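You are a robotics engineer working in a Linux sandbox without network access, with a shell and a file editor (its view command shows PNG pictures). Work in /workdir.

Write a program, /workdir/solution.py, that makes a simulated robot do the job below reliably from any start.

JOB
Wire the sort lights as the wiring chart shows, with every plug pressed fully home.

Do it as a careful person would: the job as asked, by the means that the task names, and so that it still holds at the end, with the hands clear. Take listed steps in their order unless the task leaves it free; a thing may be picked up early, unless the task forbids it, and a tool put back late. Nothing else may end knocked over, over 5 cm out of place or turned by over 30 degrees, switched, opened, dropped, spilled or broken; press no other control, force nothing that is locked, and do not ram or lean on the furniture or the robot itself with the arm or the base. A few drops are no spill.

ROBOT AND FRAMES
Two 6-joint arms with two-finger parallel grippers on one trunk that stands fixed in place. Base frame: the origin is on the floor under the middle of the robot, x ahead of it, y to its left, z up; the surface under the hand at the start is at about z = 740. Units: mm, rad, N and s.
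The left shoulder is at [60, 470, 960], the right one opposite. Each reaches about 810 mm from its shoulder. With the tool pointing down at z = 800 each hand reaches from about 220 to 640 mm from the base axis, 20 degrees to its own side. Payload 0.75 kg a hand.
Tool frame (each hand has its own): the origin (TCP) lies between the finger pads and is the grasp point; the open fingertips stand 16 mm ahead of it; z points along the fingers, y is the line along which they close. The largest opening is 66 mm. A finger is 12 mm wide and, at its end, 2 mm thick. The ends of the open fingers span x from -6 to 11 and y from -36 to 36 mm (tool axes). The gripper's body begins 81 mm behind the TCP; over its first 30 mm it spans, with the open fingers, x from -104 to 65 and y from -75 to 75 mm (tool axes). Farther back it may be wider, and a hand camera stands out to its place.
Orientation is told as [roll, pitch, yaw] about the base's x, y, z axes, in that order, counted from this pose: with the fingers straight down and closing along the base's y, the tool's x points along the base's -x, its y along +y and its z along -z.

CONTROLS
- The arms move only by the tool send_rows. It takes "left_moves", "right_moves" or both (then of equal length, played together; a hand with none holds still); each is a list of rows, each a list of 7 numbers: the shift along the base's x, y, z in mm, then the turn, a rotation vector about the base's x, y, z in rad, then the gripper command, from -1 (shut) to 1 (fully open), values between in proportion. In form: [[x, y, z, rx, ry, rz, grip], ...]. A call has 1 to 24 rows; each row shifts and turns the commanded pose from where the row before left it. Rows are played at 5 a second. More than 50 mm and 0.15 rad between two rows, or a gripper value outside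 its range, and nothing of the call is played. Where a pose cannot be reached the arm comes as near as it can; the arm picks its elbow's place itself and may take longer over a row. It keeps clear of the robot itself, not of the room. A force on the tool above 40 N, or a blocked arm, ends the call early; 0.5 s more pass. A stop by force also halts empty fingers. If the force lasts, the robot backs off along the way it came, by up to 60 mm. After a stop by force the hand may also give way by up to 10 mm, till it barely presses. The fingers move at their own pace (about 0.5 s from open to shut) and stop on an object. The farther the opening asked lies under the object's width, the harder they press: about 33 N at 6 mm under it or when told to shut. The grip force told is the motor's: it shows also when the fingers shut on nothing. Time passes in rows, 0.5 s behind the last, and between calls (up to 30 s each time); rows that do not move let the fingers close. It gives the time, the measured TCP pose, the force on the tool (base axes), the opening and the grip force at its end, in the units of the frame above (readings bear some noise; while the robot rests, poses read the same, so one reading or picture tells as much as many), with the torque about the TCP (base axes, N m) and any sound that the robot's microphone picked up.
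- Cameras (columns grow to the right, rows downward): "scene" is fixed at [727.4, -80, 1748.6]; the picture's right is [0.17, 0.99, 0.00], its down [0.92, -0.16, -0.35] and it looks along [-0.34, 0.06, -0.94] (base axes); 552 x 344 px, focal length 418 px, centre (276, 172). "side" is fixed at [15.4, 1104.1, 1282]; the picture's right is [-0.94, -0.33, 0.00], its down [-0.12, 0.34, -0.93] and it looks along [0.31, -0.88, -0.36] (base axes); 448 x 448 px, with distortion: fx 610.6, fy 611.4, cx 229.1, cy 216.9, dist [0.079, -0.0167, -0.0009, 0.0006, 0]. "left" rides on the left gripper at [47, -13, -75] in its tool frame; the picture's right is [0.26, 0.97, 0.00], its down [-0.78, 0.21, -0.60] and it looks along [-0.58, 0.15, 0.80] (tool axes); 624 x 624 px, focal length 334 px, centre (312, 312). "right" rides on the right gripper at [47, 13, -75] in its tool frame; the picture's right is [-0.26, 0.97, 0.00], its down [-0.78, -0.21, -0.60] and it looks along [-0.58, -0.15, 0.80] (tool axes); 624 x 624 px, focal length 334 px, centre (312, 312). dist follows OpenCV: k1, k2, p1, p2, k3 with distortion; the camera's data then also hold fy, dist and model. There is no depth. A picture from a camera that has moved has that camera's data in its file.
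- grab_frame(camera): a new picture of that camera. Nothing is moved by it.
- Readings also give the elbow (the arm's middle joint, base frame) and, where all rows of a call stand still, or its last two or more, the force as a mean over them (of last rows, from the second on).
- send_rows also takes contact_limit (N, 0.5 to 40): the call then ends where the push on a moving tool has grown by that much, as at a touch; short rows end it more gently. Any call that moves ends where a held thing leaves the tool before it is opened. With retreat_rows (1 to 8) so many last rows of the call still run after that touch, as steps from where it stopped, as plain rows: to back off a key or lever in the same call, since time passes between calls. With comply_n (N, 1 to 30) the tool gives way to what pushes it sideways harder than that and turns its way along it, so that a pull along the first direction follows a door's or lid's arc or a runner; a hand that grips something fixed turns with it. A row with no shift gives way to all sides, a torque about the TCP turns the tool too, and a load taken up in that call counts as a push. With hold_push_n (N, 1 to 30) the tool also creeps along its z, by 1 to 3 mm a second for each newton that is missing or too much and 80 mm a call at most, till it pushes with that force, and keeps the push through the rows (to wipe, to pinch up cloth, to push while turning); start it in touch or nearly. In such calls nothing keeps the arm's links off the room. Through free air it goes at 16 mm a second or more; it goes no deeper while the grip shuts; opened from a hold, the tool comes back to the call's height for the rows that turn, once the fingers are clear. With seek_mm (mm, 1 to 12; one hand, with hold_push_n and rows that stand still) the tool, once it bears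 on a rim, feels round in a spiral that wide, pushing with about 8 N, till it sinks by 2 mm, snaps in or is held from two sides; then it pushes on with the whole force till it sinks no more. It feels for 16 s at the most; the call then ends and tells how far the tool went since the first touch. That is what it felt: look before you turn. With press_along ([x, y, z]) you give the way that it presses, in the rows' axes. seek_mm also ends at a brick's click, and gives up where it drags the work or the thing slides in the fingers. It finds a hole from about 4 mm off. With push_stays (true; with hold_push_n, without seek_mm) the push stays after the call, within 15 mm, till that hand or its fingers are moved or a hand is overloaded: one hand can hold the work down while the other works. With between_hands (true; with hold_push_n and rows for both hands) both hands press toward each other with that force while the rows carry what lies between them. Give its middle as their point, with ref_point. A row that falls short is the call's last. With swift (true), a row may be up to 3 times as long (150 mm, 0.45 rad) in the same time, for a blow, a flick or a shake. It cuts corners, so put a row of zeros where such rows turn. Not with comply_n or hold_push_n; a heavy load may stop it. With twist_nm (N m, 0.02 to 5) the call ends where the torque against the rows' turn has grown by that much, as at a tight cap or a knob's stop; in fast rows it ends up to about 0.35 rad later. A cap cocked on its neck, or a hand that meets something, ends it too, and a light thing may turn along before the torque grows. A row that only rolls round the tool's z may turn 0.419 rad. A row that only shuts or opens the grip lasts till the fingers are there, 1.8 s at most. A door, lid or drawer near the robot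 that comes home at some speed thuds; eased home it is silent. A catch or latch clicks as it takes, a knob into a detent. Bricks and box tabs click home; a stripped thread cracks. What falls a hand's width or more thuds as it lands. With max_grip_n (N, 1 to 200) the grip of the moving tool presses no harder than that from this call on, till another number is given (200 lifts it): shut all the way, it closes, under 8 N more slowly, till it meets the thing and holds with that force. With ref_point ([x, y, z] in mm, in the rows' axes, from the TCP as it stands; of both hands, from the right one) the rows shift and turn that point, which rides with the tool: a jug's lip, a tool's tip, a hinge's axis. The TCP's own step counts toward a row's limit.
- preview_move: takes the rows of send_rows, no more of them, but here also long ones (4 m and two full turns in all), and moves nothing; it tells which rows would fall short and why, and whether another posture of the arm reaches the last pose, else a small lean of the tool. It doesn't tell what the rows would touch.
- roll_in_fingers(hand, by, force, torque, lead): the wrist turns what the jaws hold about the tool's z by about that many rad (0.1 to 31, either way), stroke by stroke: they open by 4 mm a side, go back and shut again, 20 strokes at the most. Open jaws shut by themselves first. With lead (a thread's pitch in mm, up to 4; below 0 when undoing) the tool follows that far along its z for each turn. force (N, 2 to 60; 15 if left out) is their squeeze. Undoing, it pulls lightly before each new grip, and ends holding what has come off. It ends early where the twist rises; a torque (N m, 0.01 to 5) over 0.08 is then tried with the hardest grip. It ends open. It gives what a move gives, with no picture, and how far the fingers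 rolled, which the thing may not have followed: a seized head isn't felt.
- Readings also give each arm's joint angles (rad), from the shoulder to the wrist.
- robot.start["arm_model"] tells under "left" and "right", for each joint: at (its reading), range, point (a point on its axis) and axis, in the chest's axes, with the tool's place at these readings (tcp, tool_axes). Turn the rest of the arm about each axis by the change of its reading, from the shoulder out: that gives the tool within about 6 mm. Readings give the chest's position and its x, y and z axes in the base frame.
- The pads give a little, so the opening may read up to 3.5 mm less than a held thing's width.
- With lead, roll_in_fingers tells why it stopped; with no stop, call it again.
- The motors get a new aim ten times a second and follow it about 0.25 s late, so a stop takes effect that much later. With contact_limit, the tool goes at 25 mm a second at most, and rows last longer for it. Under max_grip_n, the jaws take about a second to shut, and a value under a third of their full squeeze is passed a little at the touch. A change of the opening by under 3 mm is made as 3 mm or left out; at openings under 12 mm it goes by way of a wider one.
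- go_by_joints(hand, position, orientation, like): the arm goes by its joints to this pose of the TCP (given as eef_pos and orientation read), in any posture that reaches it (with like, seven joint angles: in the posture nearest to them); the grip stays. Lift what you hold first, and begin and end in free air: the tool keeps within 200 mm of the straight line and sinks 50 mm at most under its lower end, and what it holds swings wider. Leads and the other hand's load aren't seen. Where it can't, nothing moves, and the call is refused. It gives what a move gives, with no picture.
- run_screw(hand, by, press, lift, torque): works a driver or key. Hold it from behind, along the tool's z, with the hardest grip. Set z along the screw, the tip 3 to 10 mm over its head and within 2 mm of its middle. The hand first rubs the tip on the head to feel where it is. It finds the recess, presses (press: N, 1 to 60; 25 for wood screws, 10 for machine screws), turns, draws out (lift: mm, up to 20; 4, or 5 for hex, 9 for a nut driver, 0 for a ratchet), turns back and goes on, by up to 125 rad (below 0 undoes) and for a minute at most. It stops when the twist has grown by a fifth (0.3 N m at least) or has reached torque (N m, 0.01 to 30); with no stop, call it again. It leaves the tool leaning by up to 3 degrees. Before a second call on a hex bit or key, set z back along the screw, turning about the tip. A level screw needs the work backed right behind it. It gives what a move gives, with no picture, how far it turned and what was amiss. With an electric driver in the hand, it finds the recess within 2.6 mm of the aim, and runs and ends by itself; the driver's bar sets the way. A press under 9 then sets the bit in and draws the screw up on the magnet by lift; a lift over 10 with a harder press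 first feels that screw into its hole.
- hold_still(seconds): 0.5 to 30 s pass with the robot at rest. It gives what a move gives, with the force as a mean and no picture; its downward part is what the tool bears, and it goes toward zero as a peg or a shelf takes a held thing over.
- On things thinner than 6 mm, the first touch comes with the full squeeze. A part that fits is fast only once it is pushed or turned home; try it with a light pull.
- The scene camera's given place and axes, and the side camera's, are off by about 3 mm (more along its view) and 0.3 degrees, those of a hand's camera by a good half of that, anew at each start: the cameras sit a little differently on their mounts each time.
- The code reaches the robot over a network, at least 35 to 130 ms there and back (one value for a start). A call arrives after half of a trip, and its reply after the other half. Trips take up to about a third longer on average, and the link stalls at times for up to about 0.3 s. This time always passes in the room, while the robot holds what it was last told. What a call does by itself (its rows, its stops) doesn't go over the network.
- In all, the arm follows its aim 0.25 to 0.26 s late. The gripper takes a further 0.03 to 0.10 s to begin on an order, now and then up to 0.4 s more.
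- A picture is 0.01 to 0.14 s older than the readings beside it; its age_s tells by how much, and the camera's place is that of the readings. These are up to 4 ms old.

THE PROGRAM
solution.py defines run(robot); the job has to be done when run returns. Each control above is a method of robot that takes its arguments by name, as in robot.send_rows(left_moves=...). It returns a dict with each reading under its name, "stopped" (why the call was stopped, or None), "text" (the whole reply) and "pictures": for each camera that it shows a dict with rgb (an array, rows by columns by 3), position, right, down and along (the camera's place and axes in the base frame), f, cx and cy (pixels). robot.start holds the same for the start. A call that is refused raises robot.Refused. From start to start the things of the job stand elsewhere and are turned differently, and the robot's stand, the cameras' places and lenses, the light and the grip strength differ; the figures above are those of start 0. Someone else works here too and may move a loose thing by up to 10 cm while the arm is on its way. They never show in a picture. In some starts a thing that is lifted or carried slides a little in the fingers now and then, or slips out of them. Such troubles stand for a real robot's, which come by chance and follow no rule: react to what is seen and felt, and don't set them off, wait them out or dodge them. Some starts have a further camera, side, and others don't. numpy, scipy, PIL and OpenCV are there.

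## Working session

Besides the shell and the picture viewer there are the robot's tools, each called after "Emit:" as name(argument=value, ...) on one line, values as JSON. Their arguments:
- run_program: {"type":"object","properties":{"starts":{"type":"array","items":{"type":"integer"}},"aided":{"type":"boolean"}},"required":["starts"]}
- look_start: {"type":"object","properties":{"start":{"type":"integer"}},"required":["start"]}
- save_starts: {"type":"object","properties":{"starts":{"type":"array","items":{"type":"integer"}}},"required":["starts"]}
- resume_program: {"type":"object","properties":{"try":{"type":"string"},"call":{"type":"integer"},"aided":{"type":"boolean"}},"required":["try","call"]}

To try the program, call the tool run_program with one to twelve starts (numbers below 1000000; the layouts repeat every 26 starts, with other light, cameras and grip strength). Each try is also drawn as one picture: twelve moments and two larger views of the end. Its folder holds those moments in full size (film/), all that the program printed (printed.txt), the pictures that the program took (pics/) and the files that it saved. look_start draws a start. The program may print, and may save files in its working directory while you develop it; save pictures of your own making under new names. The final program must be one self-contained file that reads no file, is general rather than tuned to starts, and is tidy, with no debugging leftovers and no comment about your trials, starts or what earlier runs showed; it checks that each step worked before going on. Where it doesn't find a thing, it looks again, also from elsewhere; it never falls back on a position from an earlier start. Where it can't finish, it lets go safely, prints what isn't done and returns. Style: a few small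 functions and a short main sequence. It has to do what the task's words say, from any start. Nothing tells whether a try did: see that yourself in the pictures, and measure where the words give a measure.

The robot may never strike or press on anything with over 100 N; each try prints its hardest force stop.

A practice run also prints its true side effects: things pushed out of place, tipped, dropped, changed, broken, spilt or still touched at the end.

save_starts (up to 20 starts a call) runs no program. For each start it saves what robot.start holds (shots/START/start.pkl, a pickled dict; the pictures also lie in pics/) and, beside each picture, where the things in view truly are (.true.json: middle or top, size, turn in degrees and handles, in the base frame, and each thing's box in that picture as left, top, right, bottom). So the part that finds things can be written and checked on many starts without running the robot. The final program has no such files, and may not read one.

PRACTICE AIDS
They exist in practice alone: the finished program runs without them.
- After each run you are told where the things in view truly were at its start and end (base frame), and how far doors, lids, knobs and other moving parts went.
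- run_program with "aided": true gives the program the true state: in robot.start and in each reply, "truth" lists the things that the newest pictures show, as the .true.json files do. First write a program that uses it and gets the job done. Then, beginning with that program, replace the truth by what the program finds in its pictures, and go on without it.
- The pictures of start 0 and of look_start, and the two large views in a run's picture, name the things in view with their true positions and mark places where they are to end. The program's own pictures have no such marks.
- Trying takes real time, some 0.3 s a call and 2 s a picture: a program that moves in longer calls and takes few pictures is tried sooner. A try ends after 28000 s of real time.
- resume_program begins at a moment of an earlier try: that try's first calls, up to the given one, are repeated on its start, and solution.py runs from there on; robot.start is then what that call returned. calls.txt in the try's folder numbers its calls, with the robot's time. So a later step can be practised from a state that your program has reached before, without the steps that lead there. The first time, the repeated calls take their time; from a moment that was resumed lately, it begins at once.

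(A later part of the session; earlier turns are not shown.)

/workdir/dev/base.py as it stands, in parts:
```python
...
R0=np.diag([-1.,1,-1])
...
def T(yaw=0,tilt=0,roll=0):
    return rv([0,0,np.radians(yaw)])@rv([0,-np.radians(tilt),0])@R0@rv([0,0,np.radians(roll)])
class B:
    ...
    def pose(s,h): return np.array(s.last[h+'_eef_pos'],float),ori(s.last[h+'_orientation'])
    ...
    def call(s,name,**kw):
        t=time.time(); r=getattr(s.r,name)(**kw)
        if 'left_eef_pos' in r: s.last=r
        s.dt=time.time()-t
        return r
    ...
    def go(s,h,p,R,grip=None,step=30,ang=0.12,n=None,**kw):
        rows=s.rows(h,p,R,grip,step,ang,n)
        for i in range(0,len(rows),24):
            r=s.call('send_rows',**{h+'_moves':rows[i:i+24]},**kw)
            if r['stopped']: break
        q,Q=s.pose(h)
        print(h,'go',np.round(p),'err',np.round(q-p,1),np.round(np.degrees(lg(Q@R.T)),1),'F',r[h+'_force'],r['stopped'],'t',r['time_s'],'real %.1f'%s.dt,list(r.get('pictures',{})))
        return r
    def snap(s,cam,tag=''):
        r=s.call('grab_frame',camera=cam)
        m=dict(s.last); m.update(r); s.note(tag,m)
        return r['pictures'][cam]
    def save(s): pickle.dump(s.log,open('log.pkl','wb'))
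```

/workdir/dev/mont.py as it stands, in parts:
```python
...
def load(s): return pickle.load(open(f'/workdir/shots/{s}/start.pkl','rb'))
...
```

View /workdir/dev/a.png

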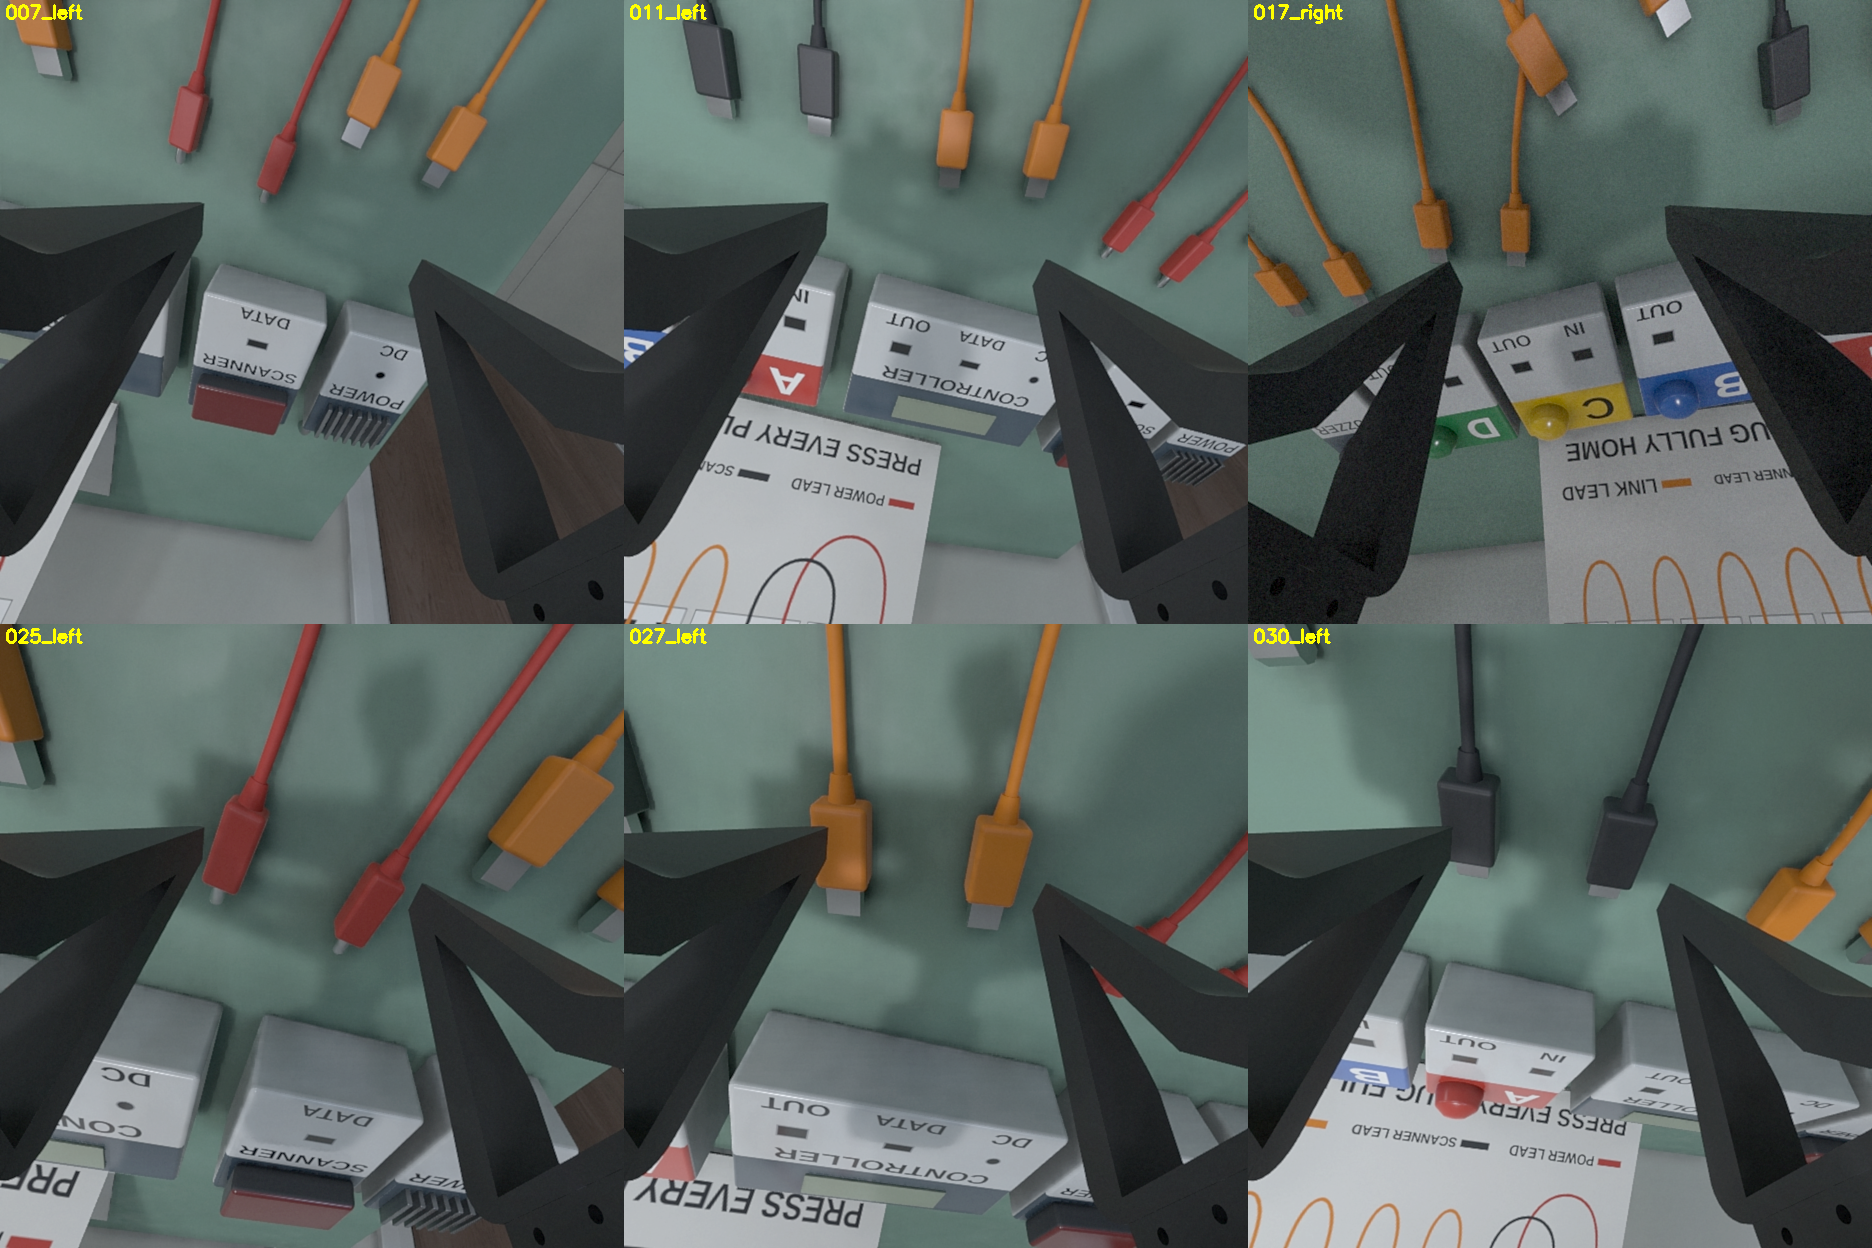

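```bash
cd /workdir; cat > dev/kin.py <<'EOF'
import numpy as np
from base import *
class Kin:
    def __init__(s,m,chest=np.array([0,0,960.])):
        k=[0,1,3,4,5,6]
        s.at=np.array(m['at'])[k]; s.rng=np.array(m['range'])[k]; s.pt=np.array(m['point'])[k]+chest; s.ax=np.array(m['axis'])[k]
        s.ax/=np.linalg.norm(s.ax,axis=1)[:,None]
        s.p=np.array(m['tcp'])+chest; s.R=Rot.from_matrix(np.array(m['tool_axes']).T).as_matrix()
    def fk(s,q):
        R=np.eye(3); t=np.zeros(3); A=[];P=[]
        for i in range(6):
            A.append(R@s.ax[i]); P.append(R@s.pt[i]+t)
            Q=cv2.Rodrigues(s.ax[i]*(q[i]-s.at[i]))[0]
            t=t+R@(s.pt[i]-Q@s.pt[i]); R=R@Q
        p=R@s.p+t; A=np.array(A);P=np.array(P)
        return p,R@s.R,np.vstack([np.cross(A,p-P).T,A.T])
    def ik(s,p,R,q,n=40):
        q=np.array(q,float); W=np.array([1,1,1,200,200,200.])
        for _ in range(n):
            a,B_,J=s.fk(q); e=W*np.r_[p-a,cv2.Rodrigues(R@B_.T)[0].ravel()]
            if np.linalg.norm(e)<0.05: break
            J=J*W[:,None]; d=np.linalg.solve(J.T@J+100*np.eye(6),J.T@e); d*=min(1,0.4/np.abs(d).max())
            q=np.clip(q+d,s.rng[:,0],s.rng[:,1])
        return q,np.linalg.norm(e)
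EOF
cd dev; python3 - <<'EOF'
from kin import *; from mont import load
np.set_printoptions(precision=2,suppress=True,linewidth=200)
d=load(0)
for h,ys in (('left',(550,400,200,100,0)),('right',(-350,-200,-100,0))):
    K=Kin(d['arm_model'][h])
    for y in ys:
        for name,p,tilt in (('pick',[420,y,760],45),('ins',[550,y,795],45)):
            q=K.at.copy(); K.rng[5]=[-9,9]
            q,e=K.ik(np.array(p),T(0,tilt),q)
            print(h,name,p,q,round(e,1))
EOF
```

```text
left pick [420, 550, 760] [-0.35  0.48  2.52 -0.41 -0.66  0.08] 0.0
left ins [550, 550, 795] [-0.23  0.52  2.07 -0.64 -0.27  0.46] 0.0
left pick [420, 400, 760] [ 0.31  0.48  2.53 -2.78  0.66  3.08] 0.0
left ins [550, 400, 795] [ 0.2   0.51  2.08 -2.58  0.26  2.74] 0.0
left pick [420, 200, 760] [ 0.89  0.61  2.1  -1.75  0.59  2.51] 0.0
left ins [550, 200, 795] [ 0.66  0.68  1.7  -1.39  0.45  1.88] 0.0
left pick [420, 100, 760] [ 1.04  0.75  1.74 -1.34  0.67  2.15] 0.0
left ins [550, 100, 795] [ 0.81  0.85  1.34 -1.06  0.63  1.61] 0.0
left pick [420, 0, 760] [ 1.14  0.96  1.26 -1.03  0.84  1.83] 0.0
left ins [550, 0, 795] [ 0.93  1.16  0.71 -0.8   0.91  1.32] 0.0
right pick [420, -350, 760] [ 0.5   0.49  2.46 -2.52  0.63  2.99] 0.0
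right ins [550, -350, 795] [ 0.33  0.54  2.03 -2.21  0.29  2.47] 0.0
right pick [420, -200, 760] [ 0.89  0.61  2.1  -1.75  0.59  2.51] 0.0
right ins [550, -200, 795] [ 0.66  0.68  1.7  -1.39  0.45  1.87] 0.0
right pick [420, -100, 760] [ 1.04  0.75  1.74 -1.34  0.68  2.15] 0.0
right ins [550, -100, 795] [ 0.81  0.85  1.34 -1.06  0.63  1.6 ] 0.0
right pick [420, 0, 760] [ 1.14  0.96  1.26 -1.03  0.84  1.83] 0.0
right ins [550, 0, 795] [ 0.93  1.16  0.71 -0.8   0.91  1.32] 0.0
```

```bash
cd /workdir; cat > solution.py <<'EOF'
import sys; sys.path.insert(0,'/workdir/dev')
from kin import *
np.set_printoptions(precision=3,suppress=True,linewidth=200)
def eul(R): return Rot.from_matrix(R@R0).as_euler('xyz').tolist()
def Q(b,h): return np.array(b.last[h+'_joint angles'])[[0,1,3,4,5,6]]
def run(robot):
    b=B(robot)
    K={h:Kin(robot.start['arm_model'][h]) for h in ('left','right')}
    def gj(h,p,R,like):
        q,e=K[h].ik(np.array(p,float),R,like)
        try:
            r=b.call('go_by_joints',hand=h,position=list(map(float,p)),orientation=eul(R),like=np.insert(q,2,0).tolist())
        except robot.Refused as x:
            print('refused',x); return
        a,A=b.pose(h)
        print(h,'gj',p,'e',round(e,1),'want',q,'got',Q(b,h),'err',a-p,r['stopped'],r['time_s'],'real',round(b.dt,1)); return r
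    r=gj('right',[330,-330,950],T(0,0),Q(b,'right')); print(r['text'])
    gj('left',[500,350,900],T(0,45,180),[0.4,0.4,2,-1.5,0.4,-1.2]); b.snap('left','top')
    for y in (330,250,170,90,10):
        b.go('left',[520,y,860],T(0,45,180)); print(Q(b,'left')); b.snap('left','top')
    b.go('left',[520,170,860],T(0,45,180)); 
    b.go('left',[520,170,815],T(0,45,180),grip=-0.5);  b.snap('left','top')
    # small-step response
    rng=np.random.default_rng(0); data=[]
    b.go('left',[500,170,870],T(0,45,180))
    seq=[[0,0,0]]*2+[[0,0,-2]]*6+[[0,0,2]]*10+[[2,0,0]]*8+[[-2,0,0]]*10+[[0,2,0]]*8+[[0,-2,0]]*10
    for d in seq:
        r=b.call('send_rows',left_moves=[[*d,0,0,0,-0.5]]); print(d,r['left_eef_pos'],r['left_orientation'],r['left_joint angles'],r['left_force'])
    b.go('left',[400,350,930],T(0,45,180))
    gj('right',[500,-300,900],T(0,45,180),[0.4,0.4,2,-1.5,0.4,-1.2]); b.snap('right','top')
    for y in (-300,-220,-140,-60,20):
        b.go('right',[530,y,860],T(0,45,180)); print(Q(b,'right')); b.snap('right','top')
    b.go('right',[400,-100,930],T(0,45,180))
    b.go('left',[400,200,930],T(0,45,180)); b.snap('scene'); b.snap('side')
    b.save()
EOF
```

```text
(no output)
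```

Emit:
run_program(starts=[0])

```text
start 0: the program ran to its end; ended at 70 s after 88 calls; force stops 0; side effects: none; picture: runs/004_start0/film.png
truly, at the start (base frame, mm): power lead middle [345.0, 251.0, 743.0]; power plug middle [450.0, 263.0, 746.0], turned -98.0 degrees; power plug middle [443.0, 211.0, 746.0], turned -98.0 degrees; scanner lead middle [327.0, -27.0, 743.0]; scanner plug middle [425.0, 13.0, 746.0], turned -82.0 degrees; scanner plug middle [432.0, -39.0, 746.0], turned -82.0 degrees; link lead middle [302.0, 339.0, 743.0]; link plug middle [408.0, 353.0, 747.0], turned -96.0 degrees; link plug middle [403.0, 302.0, 747.0], turned -96.0 degrees; link lead middle [323.0, 94.0, 743.0]; link plug middle [420.0, 139.0, 747.0], turned -79.0 degrees; link plug middle [430.0, 88.0, 747.0], turned -79.0 degrees; link lead middle [288.0, -156.0, 745.0]; link plug middle [379.0, -95.0, 747.0], turned -70.0 degrees; link plug middle [395.0, -153.0, 750.0], turned -72.0 degrees; link lead middle [366.0, -184.0, 743.0]
truly, at the end (base frame, mm): power lead middle [345.0, 251.0, 743.0]; power plug middle [450.0, 263.0, 746.0], turned -98.0 degrees; power plug middle [443.0, 211.0, 746.0], turned -98.0 degrees; scanner lead middle [327.0, -27.0, 743.0]; scanner plug middle [425.0, 13.0, 746.0], turned -82.0 degrees; scanner plug middle [432.0, -39.0, 746.0], turned -82.0 degrees; link lead middle [302.0, 339.0, 743.0]; link plug middle [408.0, 353.0, 747.0], turned -96.0 degrees; link plug middle [403.0, 302.0, 747.0], turned -96.0 degrees; link lead middle [323.0, 94.0, 743.0]; link plug middle [420.0, 139.0, 747.0], turned -79.0 degrees; link plug middle [430.0, 88.0, 747.0], turned -79.0 degrees; link lead middle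 [288.0, -156.0, 745.0]; link plug middle [379.0, -95.0, 747.0], turned -70.0 degrees; link plug middle [395.0, -153.0, 750.0], turned -72.0 degrees; link lead middle [366.0, -184.0, 743.0]
0.571, -1.47] [5.5, -7.1, -2.3]
[0, -2, 0] [494.1, 187.9, 862.6] [-0.03, 0.765, 3.121] [0.768, 0.452, 0.0, 1.834, -1.143, 0.571, -1.47] [2.6, -3.2, -3.6]
[0, -2, 0] [493.7, 187.0, 862.4] [-0.028, 0.763, 3.122] [0.768, 0.452, 0.0, 1.834, -1.141, 0.571, -1.47] [0.5, -0.2, -3.8]
[0, -2, 0] [492.7, 186.0, 862.4] [-0.026, 0.761, 3.122] [0.771, 0.452, 0.0, 1.833, -1.138, 0.571, -1.471] [-1.9, 2.1, -2.4]
[0, -2, 0] [492.3, 182.6, 864.4] [-0.023, 0.765, 3.124] [0.777, 0.452, 0.0, 1.826, -1.133, 0.576, -1.473] [-2.1, 2.8, -1.6]
[0, -2, 0] [492.8, 180.9, 866.0] [-0.02, 0.766, 3.128] [0.78, 0.452, 0.0, 1.82, -1.127, 0.579, -1.477] [-2.5, 3.9, -1.8]
[0, -2, 0] [492.6, 178.8, 867.3] [-0.017, 0.768, 3.128] [0.784, 0.452, 0.0, 1.817, -1.126, 0.581, -1.477] [-4.1, 4.4, -0.9]
[0, -2, 0] [493.5, 176.3, 870.1] [-0.012, 0.771, 3.131] [0.787, 0.452, 0.0, 1.806, -1.119, 0.586, -1.484] [-3.8, 5.2, -1.2]
[0, -2, 0] [493.9, 174.2, 871.7] [-0.009, 0.775, 3.134] [0.789, 0.454, 0.0, 1.801, -1.117, 0.59, -1.484] [-4.0, 5.1, 0.2]
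[0, -2, 0] [494.0, 172.0, 873.8] [-0.005, 0.778, 3.137] [0.792, 0.454, 0.0, 1.794, -1.112, 0.593, -1.487] [-5.5, 6.4, 1.1]
[0, -2, 0] [494.2, 170.3, 874.3] [-0.004, 0.778, 3.138] [0.796, 0.454, 0.0, 1.789, -1.11, 0.597, -1.487] [-4.9, 6.3, 0.7]
left go [400 350 930] err [ 2.3 -3.6 -0.1] [ 0.4  0.6 -0.1] F [4.6, -4.9, -0.7] None t 57.7 real 2.0 []
right gj [500, -300, 900] e 0.0 want [ 0.518  0.208  2.093 -1.25   0.378 -1.533] got [ 0.515  0.209  2.094 -1.257  0.38  -1.515] err [ 0.2 -1.9 -0.9] None 59.9 real 1.9
right go [ 530 -300  860] err [-5.3  0.7 -3.6] [-0.6  0.9  0.4] F [-5.9, -1.9, 3.7] None t 60.9 real 0.8 []
[ 0.483  0.367  2.023 -1.449  0.335 -1.353]
right go [ 530 -220  860] err [ 2.3 -2.2 -1.7] [-0.1 -0.1  0.3] F [-4.9, -4.6, 2.1] None t 62.2 real 0.9 []
[ 0.642  0.473  1.829 -1.243  0.464 -1.454]
right go [ 530 -140  860] err [ 1.4 -1.3 -1.2] [-0.3 -0.2  0.2] F [-5.6, -6.4, 1.7] None t 63.4 real 0.9 []
[ 0.784  0.607  1.576 -1.052  0.616 -1.574]
right go [530 -60 860] err [-0.5 -2.3 -1.8] [-0.3  0.1 -0.3] F [-6.9, -8.7, 0.7] None t 64.6 real 0.9 []
[ 0.895  0.785  1.236 -0.894  0.794 -1.7  ]
right go [530  20 860] err [ 1.9  0.4 -3.2] [-0.1  0.1 -0. ] F [-9.1, -13.2, 0.8] None t 65.9 real 0.9 []
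[ 0.977  1.108  0.604 -0.738  1.061 -1.913]
right go [ 400 -100  930] err [ 1.7  4.8 -7.8] [-0.9  0.6 -0.3] F [4.6, 7.8, -1.6] None t 67.9 real 1.6 []
left go [400 200 930] err [-1.8  5.6  0.8] [-0.1 -0.4 -0.2] F [-3.2, 6.7, -1.1] None t 69.5 real 1.1 []
```

```bash
cd /workdir; head -84 runs/004_start0/printed.txt | cut -c1-170; ls runs/004_start0/pics/*.png | xargs -n1 basename | tr '\n' ' '; python3 dev/v.py -c 4 -s 480 004 1-85
```

```text
right gj [330, -330, 950] e 0.0 want [ 0.478 -0.107  2.071  0.     1.179  0.477] got [ 0.483 -0.079  2.066  0.     1.183  0.482] err [-0.8  1.2 -7.6] None 1.4 real 1.2
time_s: 1.4
left_eef_pos: [337.2, 107.6, 1011.5]
left_orientation: [0.011, 0.01, 0.0]
left_force: [2.1, -1.8, 0.8]
left_ft_torque: [0.04, 0.06, 0.0]
left_opening: 65.9
left_grip_force: 0.0
left_joint angles: [0.918, 0.353, 0.0, 1.253, 0.002, 1.552, 0.916]
left_elbow: [157.0, 344.3, 1220.9]
right_eef_pos: [329.2, -328.8, 942.4]
right_orientation: [-0.014, 0.026, 0.002]
right_force: [6.2, 4.0, 0.1]
right_ft_torque: [-0.03, 0.16, -0.05]
right_opening: 65.9
right_grip_force: 0.0
right_joint angles: [0.483, -0.079, 0.0, 2.066, 0.0, 1.183, 0.482]
right_elbow: [92.0, -453.0, 1264.2]
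chest position: [-0.2, -0.2, 960.0]
chest axes: [[1.0, 0.0, 0.0], [0.0, 1.0, 0.0], [0.0, 0.0, 1.0]]
left gj [500, 350, 900] e 0.0 want [ 0.382  0.152  2.178 -1.346  0.274 -1.528] got [ 0.384  0.187  2.176 -1.354  0.279 -1.515] err [ -1.4   0.5 -14.8] None 4.0 real 2.1
left go [520 330 860] err [-2.4  1.2  8.4] [-0.6 -0.4  0. ] F [-5.8, 3.4, 2.7] None t 5.0 real 0.8 []
[ 0.41   0.29   2.115 -1.621  0.281 -1.216]
left go [520 250 860] err [-0.4  2.4 -0.9] [ 0.2 -0.2 -0.1] F [-5.9, 4.8, 2.2] None t 6.2 real 1.0 []
[ 0.6    0.407  1.95  -1.368  0.424 -1.347]
left go [520 170 860] err [1.  0.1 1.3] [ 0.4 -0.3 -0.1] F [-5.8, 5.7, 1.9] None t 7.5 real 1.0 []
[ 0.756  0.532  1.71  -1.134  0.572 -1.499]
left go [520  90 860] err [ 1.2  1.  -2.4] [-0.1  0.1  0.2] F [-6.5, 8.4, 1.4] None t 8.7 real 1.0 []
[ 0.869  0.696  1.408 -0.96   0.719 -1.62 ]
left go [520  10 860] err [-2.2 -0.5 -4.1] [-0.  -0.1 -0.2] F [-7.6, 11.4, 1.3] None t 9.9 real 1.0 []
[ 0.969  0.92   0.983 -0.829  0.915 -1.761]
left go [520 170 860] err [ -0.4  -2.3 -11.5] [1.2 1.1 0.2] F [6.7, -6.3, -3.3] None t 11.8 real 1.5 []
left go [520 170 815] err [ 3.7 -2.4 20.3] [-1.6 -1.4  0.1] F [2.0, -1.9, 2.0] None t 12.8 real 1.0 []
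left go [500 170 870] err [ -1.2   1.  -16.3] [ 0.8  1.2 -0.2] F [6.8, -5.6, -4.3] None t 13.9 real 0.8 []
[0, 0, 0] [498.3, 171.3, 853.4] [-0.019, 0.761, 3.126] [0.785, 0.506, 0.0, 1.777, -1.131, 0.578, -1.466] [6.0, -5.2, -4.5]
[0, 0, 0] [498.3, 171.3, 853.4] [-0.019, 0.761, 3.126] [0.785, 0.506, 0.0, 1.777, -1.131, 0.578, -1.466] [5.6, -5.4, -4.3]
[0, 0, -2] [497.5, 172.5, 852.1] [-0.024, 0.761, 3.121] [0.785, 0.506, 0.0, 1.782, -1.136, 0.578, -1.461] [6.4, -6.6, -2.5]
[0, 0, -2] [498.0, 172.6, 852.3] [-0.023, 0.766, 3.124] [0.785, 0.506, 0.0, 1.782, -1.148, 0.578, -1.449] [6.3, -5.9, -2.5]
[0, 0, -2] [498.5, 172.6, 852.8] [-0.021, 0.771, 3.126] [0.785, 0.506, 0.0, 1.784, -1.155, 0.578, -1.442] [1.9, -2.8, -0.9]
[0, 0, -2] [499.1, 172.5, 853.6] [-0.019, 0.775, 3.128] [0.785, 0.506, 0.0, 1.784, -1.164, 0.578, -1.433] [3.5, -3.2, 0.0]
[0, 0, -2] [499.5, 172.2, 853.9] [-0.014, 0.779, 3.133] [0.785, 0.506, 0.0, 1.784, -1.173, 0.576, -1.422] [3.5, -3.7, -0.1]
[0, 0, -2] [499.9, 171.8, 854.2] [-0.01, 0.78, 3.136] [0.785, 0.506, 0.0, 1.784, -1.176, 0.574, -1.415] [1.6, -2.6, 1.5]
[0, 0, 2] [499.5, 172.0, 853.8] [-0.012, 0.779, 3.133] [0.785, 0.506, 0.0, 1.784, -1.175, 0.574, -1.419] [1.4, -1.8, -0.1]
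[0, 0, 2] [499.1, 172.1, 853.5] [-0.014, 0.777, 3.129] [0.785, 0.506, 0.0, 1.784, -1.169, 0.574, -1.426] [2.8, -5.4, -1.2]
[0, 0, 2] [498.5, 172.2, 852.7] [-0.016, 0.772, 3.129] [0.785, 0.506, 0.0, 1.784, -1.161, 0.574, -1.435] [3.7, -2.4, -2.8]
[0, 0, 2] [498.0, 172.3, 852.2] [-0.017, 0.768, 3.128] [0.785, 0.506, 0.0, 1.784, -1.154, 0.574, -1.442] [2.8, -2.0, -3.4]
[0, 0, 2] [497.4, 172.6, 851.9] [-0.021, 0.764, 3.124] [0.785, 0.506, 0.0, 1.784, -1.147, 0.576, -1.45] [3.9, -2.7, -4.3]
[0, 0, 2] [496.9, 173.0, 851.4] [-0.028, 0.761, 3.117] [0.785, 0.506, 0.0, 1.784, -1.138, 0.578, -1.463] [4.2, -2.8, -4.6]
[0, 0, 2] [496.6, 173.2, 852.5] [-0.03, 0.759, 3.116] [0.785, 0.503, 0.0, 1.784, -1.131, 0.579, -1.47] [2.7, -2.7, -4.8]
[0, 0, 2] [496.6, 173.5, 854.2] [-0.03, 0.759, 3.117] [0.785, 0.499, 0.0, 1.784, -1.126, 0.581, -1.477] [2.9, -2.3, -4.6]
[0, 0, 2] [496.1, 173.8, 855.7] [-0.031, 0.758, 3.117] [0.785, 0.494, 0.0, 1.784, -1.117, 0.586, -1.485] [2.2, -1.6, -3.5]
[0, 0, 2] [495.9, 174.3, 857.3] [-0.035, 0.756, 3.114] [0.785, 0.49, 0.0, 1.784, -1.11, 0.588, -1.497] [0.2, 0.1, -4.3]
[2, 0, 0] [496.6, 173.7, 858.5] [-0.035, 0.756, 3.112] [0.785, 0.489, 0.0, 1.782, -1.107, 0.588, -1.503] [-1.5, 2.3, -3.9]
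[2, 0, 0] [498.8, 173.9, 859.9] [-0.032, 0.759, 3.115] [0.782, 0.489, 0.0, 1.777, -1.103, 0.588, -1.508] [-2.0, 1.7, -3.8]
[2, 0, 0] [501.2, 172.9, 862.4] [-0.026, 0.763, 3.117] [0.778, 0.489, 0.0, 1.766, -1.098, 0.588, -1.517] [-2.8, 2.8, -2.5]
[2, 0, 0] [503.1, 173.8, 863.6] [-0.026, 0.763, 3.119] [0.775, 0.489, 0.0, 1.763, -1.094, 0.588, -1.524] [-3.2, 2.1, -2.5]
[2, 0, 0] [505.7, 174.3, 865.5] [-0.025, 0.766, 3.124] [0.77, 0.489, 0.0, 1.756, -1.091, 0.588, -1.531] [-3.8, 3.6, -1.3]
[2, 0, 0] [507.8, 174.1, 867.7] [-0.021, 0.77, 3.126] [0.768, 0.489, 0.0, 1.749, -1.087, 0.588, -1.538] [-4.2, 3.9, -1.2]
[2, 0, 0] [510.4, 174.5, 869.8] [-0.018, 0.773, 3.129] [0.763, 0.489, 0.0, 1.742, -1.086, 0.588, -1.543] [-6.1, 4.8, -0.6]
[2, 0, 0] [512.3, 175.1, 871.0] [-0.018, 0.775, 3.129] [0.759, 0.489, 0.0, 1.738, -1.082, 0.586, -1.548] [-5.8, 4.1, 0.6]
[-2, 0, 0] [512.4, 174.9, 871.2] [-0.016, 0.775, 3.131] [0.759, 0.489, 0.0, 1.737, -1.082, 0.586, -1.548] [-2.9, 3.3, 0.7]
[-2, 0, 0] [512.0, 173.9, 871.2] [-0.014, 0.775, 3.133] [0.761, 0.489, 0.0, 1.737, -1.082, 0.586, -1.546] [-0.4, -1.3, 0.3]
[-2, 0, 0] [510.7, 171.7, 871.3] [-0.009, 0.777, 3.137] [0.766, 0.489, 0.0, 1.738, -1.089, 0.586, -1.534] [4.2, -2.9, 0.7]
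[-2, 0, 0] [509.5, 172.5, 869.6] [-0.012, 0.775, 3.135] [0.768, 0.489, 0.0, 1.744, -1.091, 0.586, -1.531] [4.1, -3.3, 0.3]
[-2, 0, 0] [506.2, 173.1, 866.5] [-0.017, 0.772, 3.129] [0.771, 0.489, 0.0, 1.754, -1.096, 0.586, -1.52] [5.5, -4.1, -1.1]
[-2, 0, 0] [505.4, 172.1, 866.2] [-0.017, 0.771, 3.126] [0.773, 0.489, 0.0, 1.754, -1.098, 0.586, -1.52] [5.3, -4.4, -2.3]
[-2, 0, 0] [502.9, 173.5, 863.8] [-0.021, 0.766, 3.126] [0.777, 0.489, 0.0, 1.763, -1.101, 0.586, -1.511] [6.4, -4.0, -3.3]
[-2, 0, 0] [500.4, 172.6, 862.2] [-0.023, 0.764, 3.123] [0.78, 0.489, 0.0, 1.77, -1.107, 0.586, -1.504] [7.0, -5.4, -2.7]
[-2, 0, 0] [498.0, 173.0, 860.8] [-0.026, 0.763, 3.119] [0.784, 0.487, 0.0, 1.778, -1.11, 0.586, -1.497] [8.1, -5.8, -3.9]
[-2, 0, 0] [495.9, 172.6, 860.7] [-0.026, 0.763, 3.119] [0.789, 0.485, 0.0, 1.784, -1.112, 0.588, -1.491] [7.8, -4.4, -5.0]
[0, 2, 0] [494.4, 173.9, 861.2] [-0.028, 0.763, 3.119] [0.789, 0.48, 0.0, 1.791, -1.115, 0.59, -1.487] [5.4, -5.7, -3.9]
[0, 2, 0] [493.9, 176.1, 860.7] [-0.033, 0.762, 3.115] [0.787, 0.476, 0.0, 1.799, -1.121, 0.59, -1.485] [6.7, -6.6, -3.3]
[0, 2, 0] [494.6, 178.6, 861.0] [-0.033, 0.762, 3.117] [0.782, 0.473, 0.0, 1.805, -1.126, 0.586, -1.484] [7.0, -7.3, -4.4]
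[0, 2, 0] [494.0, 180.4, 860.9] [-0.033, 0.762, 3.117] [0.78, 0.469, 0.0, 1.812, -1.131, 0.583, -1.478] [6.0, -6.8, -2.9]
[0, 2, 0] [494.3, 182.3, 861.0] [-0.033, 0.762, 3.117] [0.777, 0.466, 0.0, 1.815, -1.133, 0.579, -1.477] [5.9, -6.8, -3.4]
[0, 2, 0] [494.4, 184.1, 860.9] [-0.033, 0.762, 3.117] [0.773, 0.464, 0.0, 1.822, -1.14, 0.576, -1.473] [6.3, -7.6, -2.7]
[0, 2, 0] [494.1, 185.7, 861.7] [-0.033, 0.762, 3.117] [0.771, 0.459, 0.0, 1.827, -1.14, 0.574, -1.471] [5.9, -7.5, -2.4]
[0, 2, 0] [494.2, 187.8, 862.5] [-0.032, 0.764, 3.119] [0.768, 0.454, 0.0, 1.834, -1.145, 0.571, -1.47] [5.5, -7.1, -2.3]
[0, -2, 0] [494.1, 187.9, 862.6] [-0.03, 0.765, 3.121] [0.768, 0.452, 0.0, 1.834, -1.143, 0.571, -1.47] [2.6, -3.2, -3.6]
[0, -2, 0] [493.7, 187.0, 862.4] [-0.028, 0.763, 3.122] [0.768, 0.452, 0.0, 1.834, -1.141, 0.571, -1.47] [0.5, -0.2, -3.8]
[0, -2, 0] [492.7, 186.0, 862.4] [-0.026, 0.761, 3.122] [0.771, 0.452, 0.0, 1.833, -1.138, 0.571, -1.471] [-1.9, 2.1, -2.4]
[0, -2, 0] [492.3, 182.6, 864.4] [-0.023, 0.765, 3.124] [0.777, 0.452, 0.0, 1.826, -1.133, 0.576, -1.473] [-2.1, 2.8, -1.6]
[0, -2, 0] [492.8, 180.9, 866.0] [-0.02, 0.766, 3.128] [0.78, 0.452, 0.0, 1.82, -1.127, 0.579, -1.477] [-2.5, 3.9, -1.8]
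[0, -2, 0] [492.6, 178.8, 867.3] [-0.017, 0.768, 3.128] [0.784, 0.452, 0.0, 1.817, -1.126, 0.581, -1.477] [-4.1, 4.4, -0.9]
000_left.png 000_right.png 000_scene.png 000_side.png 003_left.png 006_left.png 008_left.png 010_left.png 012_left.png 014_left.png 018_left.png 085_right.png 087_right.png 089_right.png 091_right.png 093_right.png 096_right.png 099_scene.png 100_side.png 
```

View /workdir/dev/a.png

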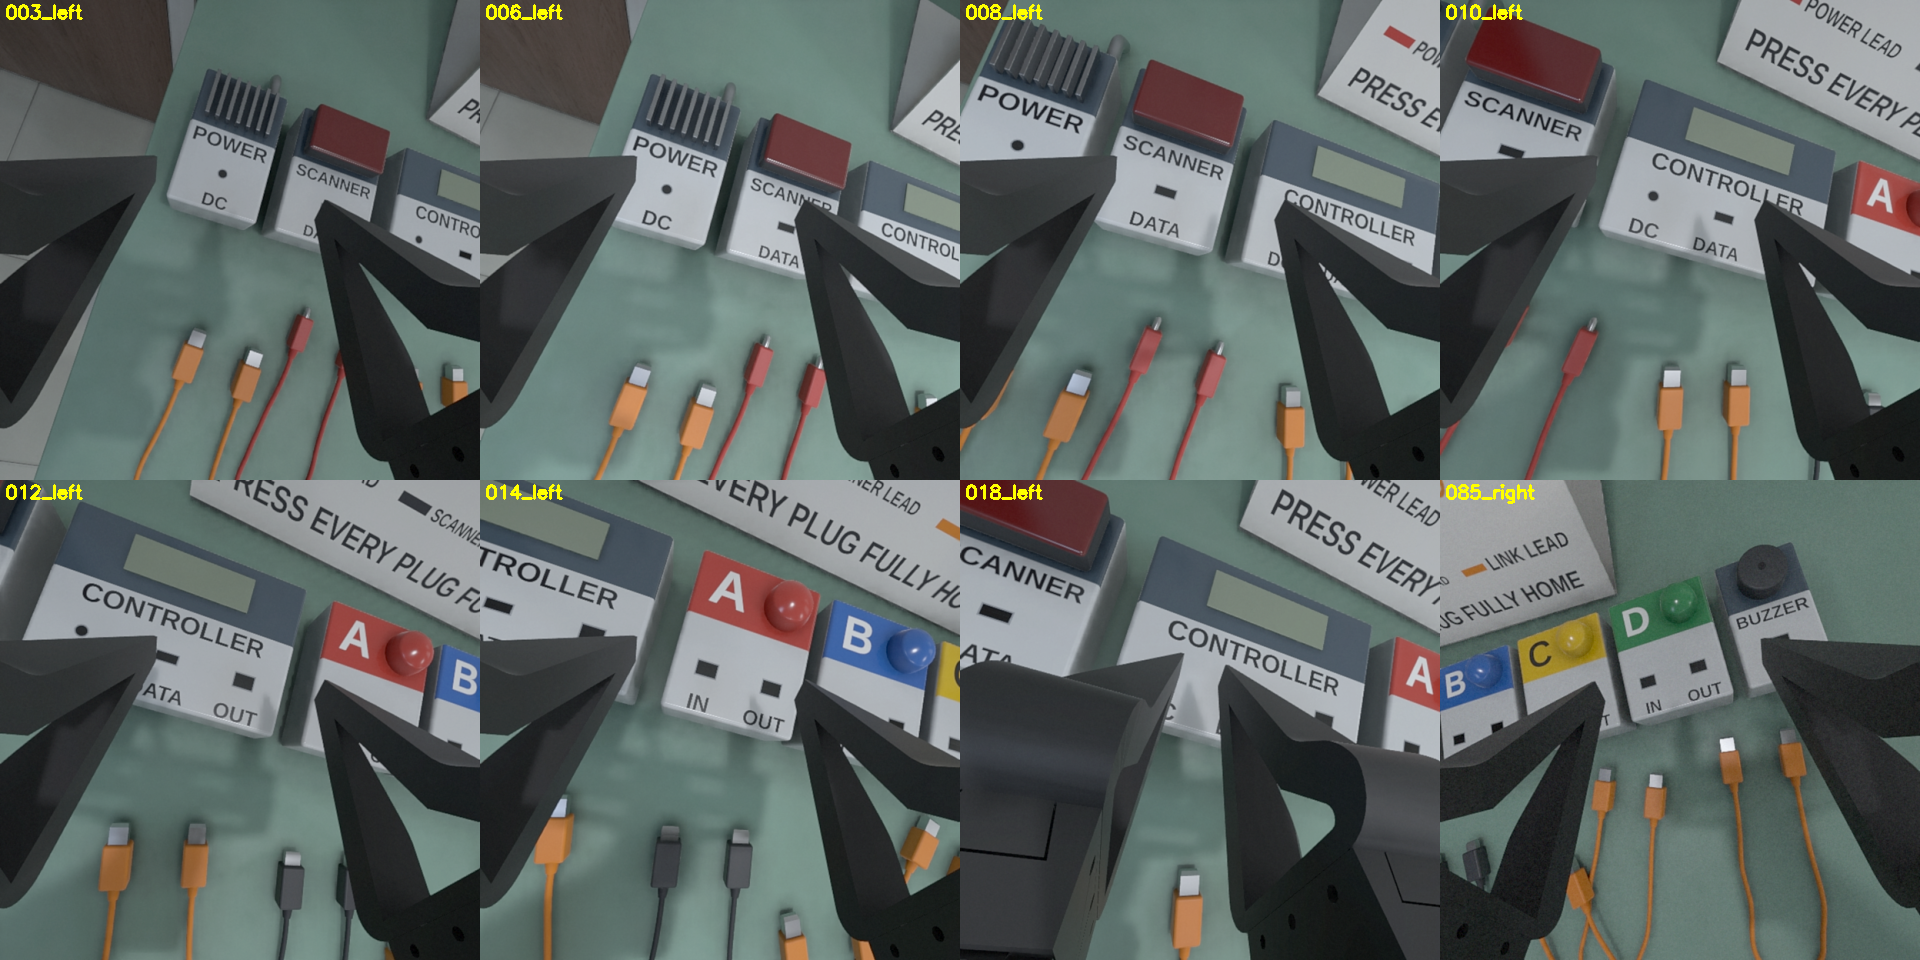

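```bash
cd /workdir/dev; cat > ortho.py <<'EOF'
import numpy as np, cv2
def ortho(p,z,x0,x1,y0,y1,k=1.0):
    xs=np.arange(x1,x0,-1/k); ys=np.arange(y1,y0,-1/k)
    X,Y=np.meshgrid(xs,ys,indexing='ij'); P=np.stack([X,Y,X*0+z],-1)-p['position']
    w=P@p['along']; u=p['cx']+p['f']*(P@p['right'])/w; v=p['cy']+p['f']*(P@p['down'])/w
    u[w<=0]=-1
    return cv2.remap(p['rgb'],(u-.5).astype(np.float32),(v-.5).astype(np.float32),cv2.INTER_CUBIC)
EOF
python3 - <<'EOF'
from ortho import *; from mont import load
ims=[]
for s in (0,5,10,13,15,21,22):
    im=ortho(load(s)['pictures']['scene'],775,470,650,-450,650,1.5)[:,:,::-1].copy()
    im=(255*(im/255.)**0.7).astype(np.uint8)
    for y in range(-400,650,100): cv2.line(im,(int((650-y)*1.5),0),(int((650-y)*1.5),15),(0,255,255),1); cv2.putText(im,str(y),(int((650-y)*1.5),28),0,0.5,(0,255,255),1)
    cv2.putText(im,str(s),(5,55),0,1,(0,255,255),2); ims.append(im[:230])
cv2.imwrite('a.png',np.vstack(ims))
EOF
```

```text
(no output)
```

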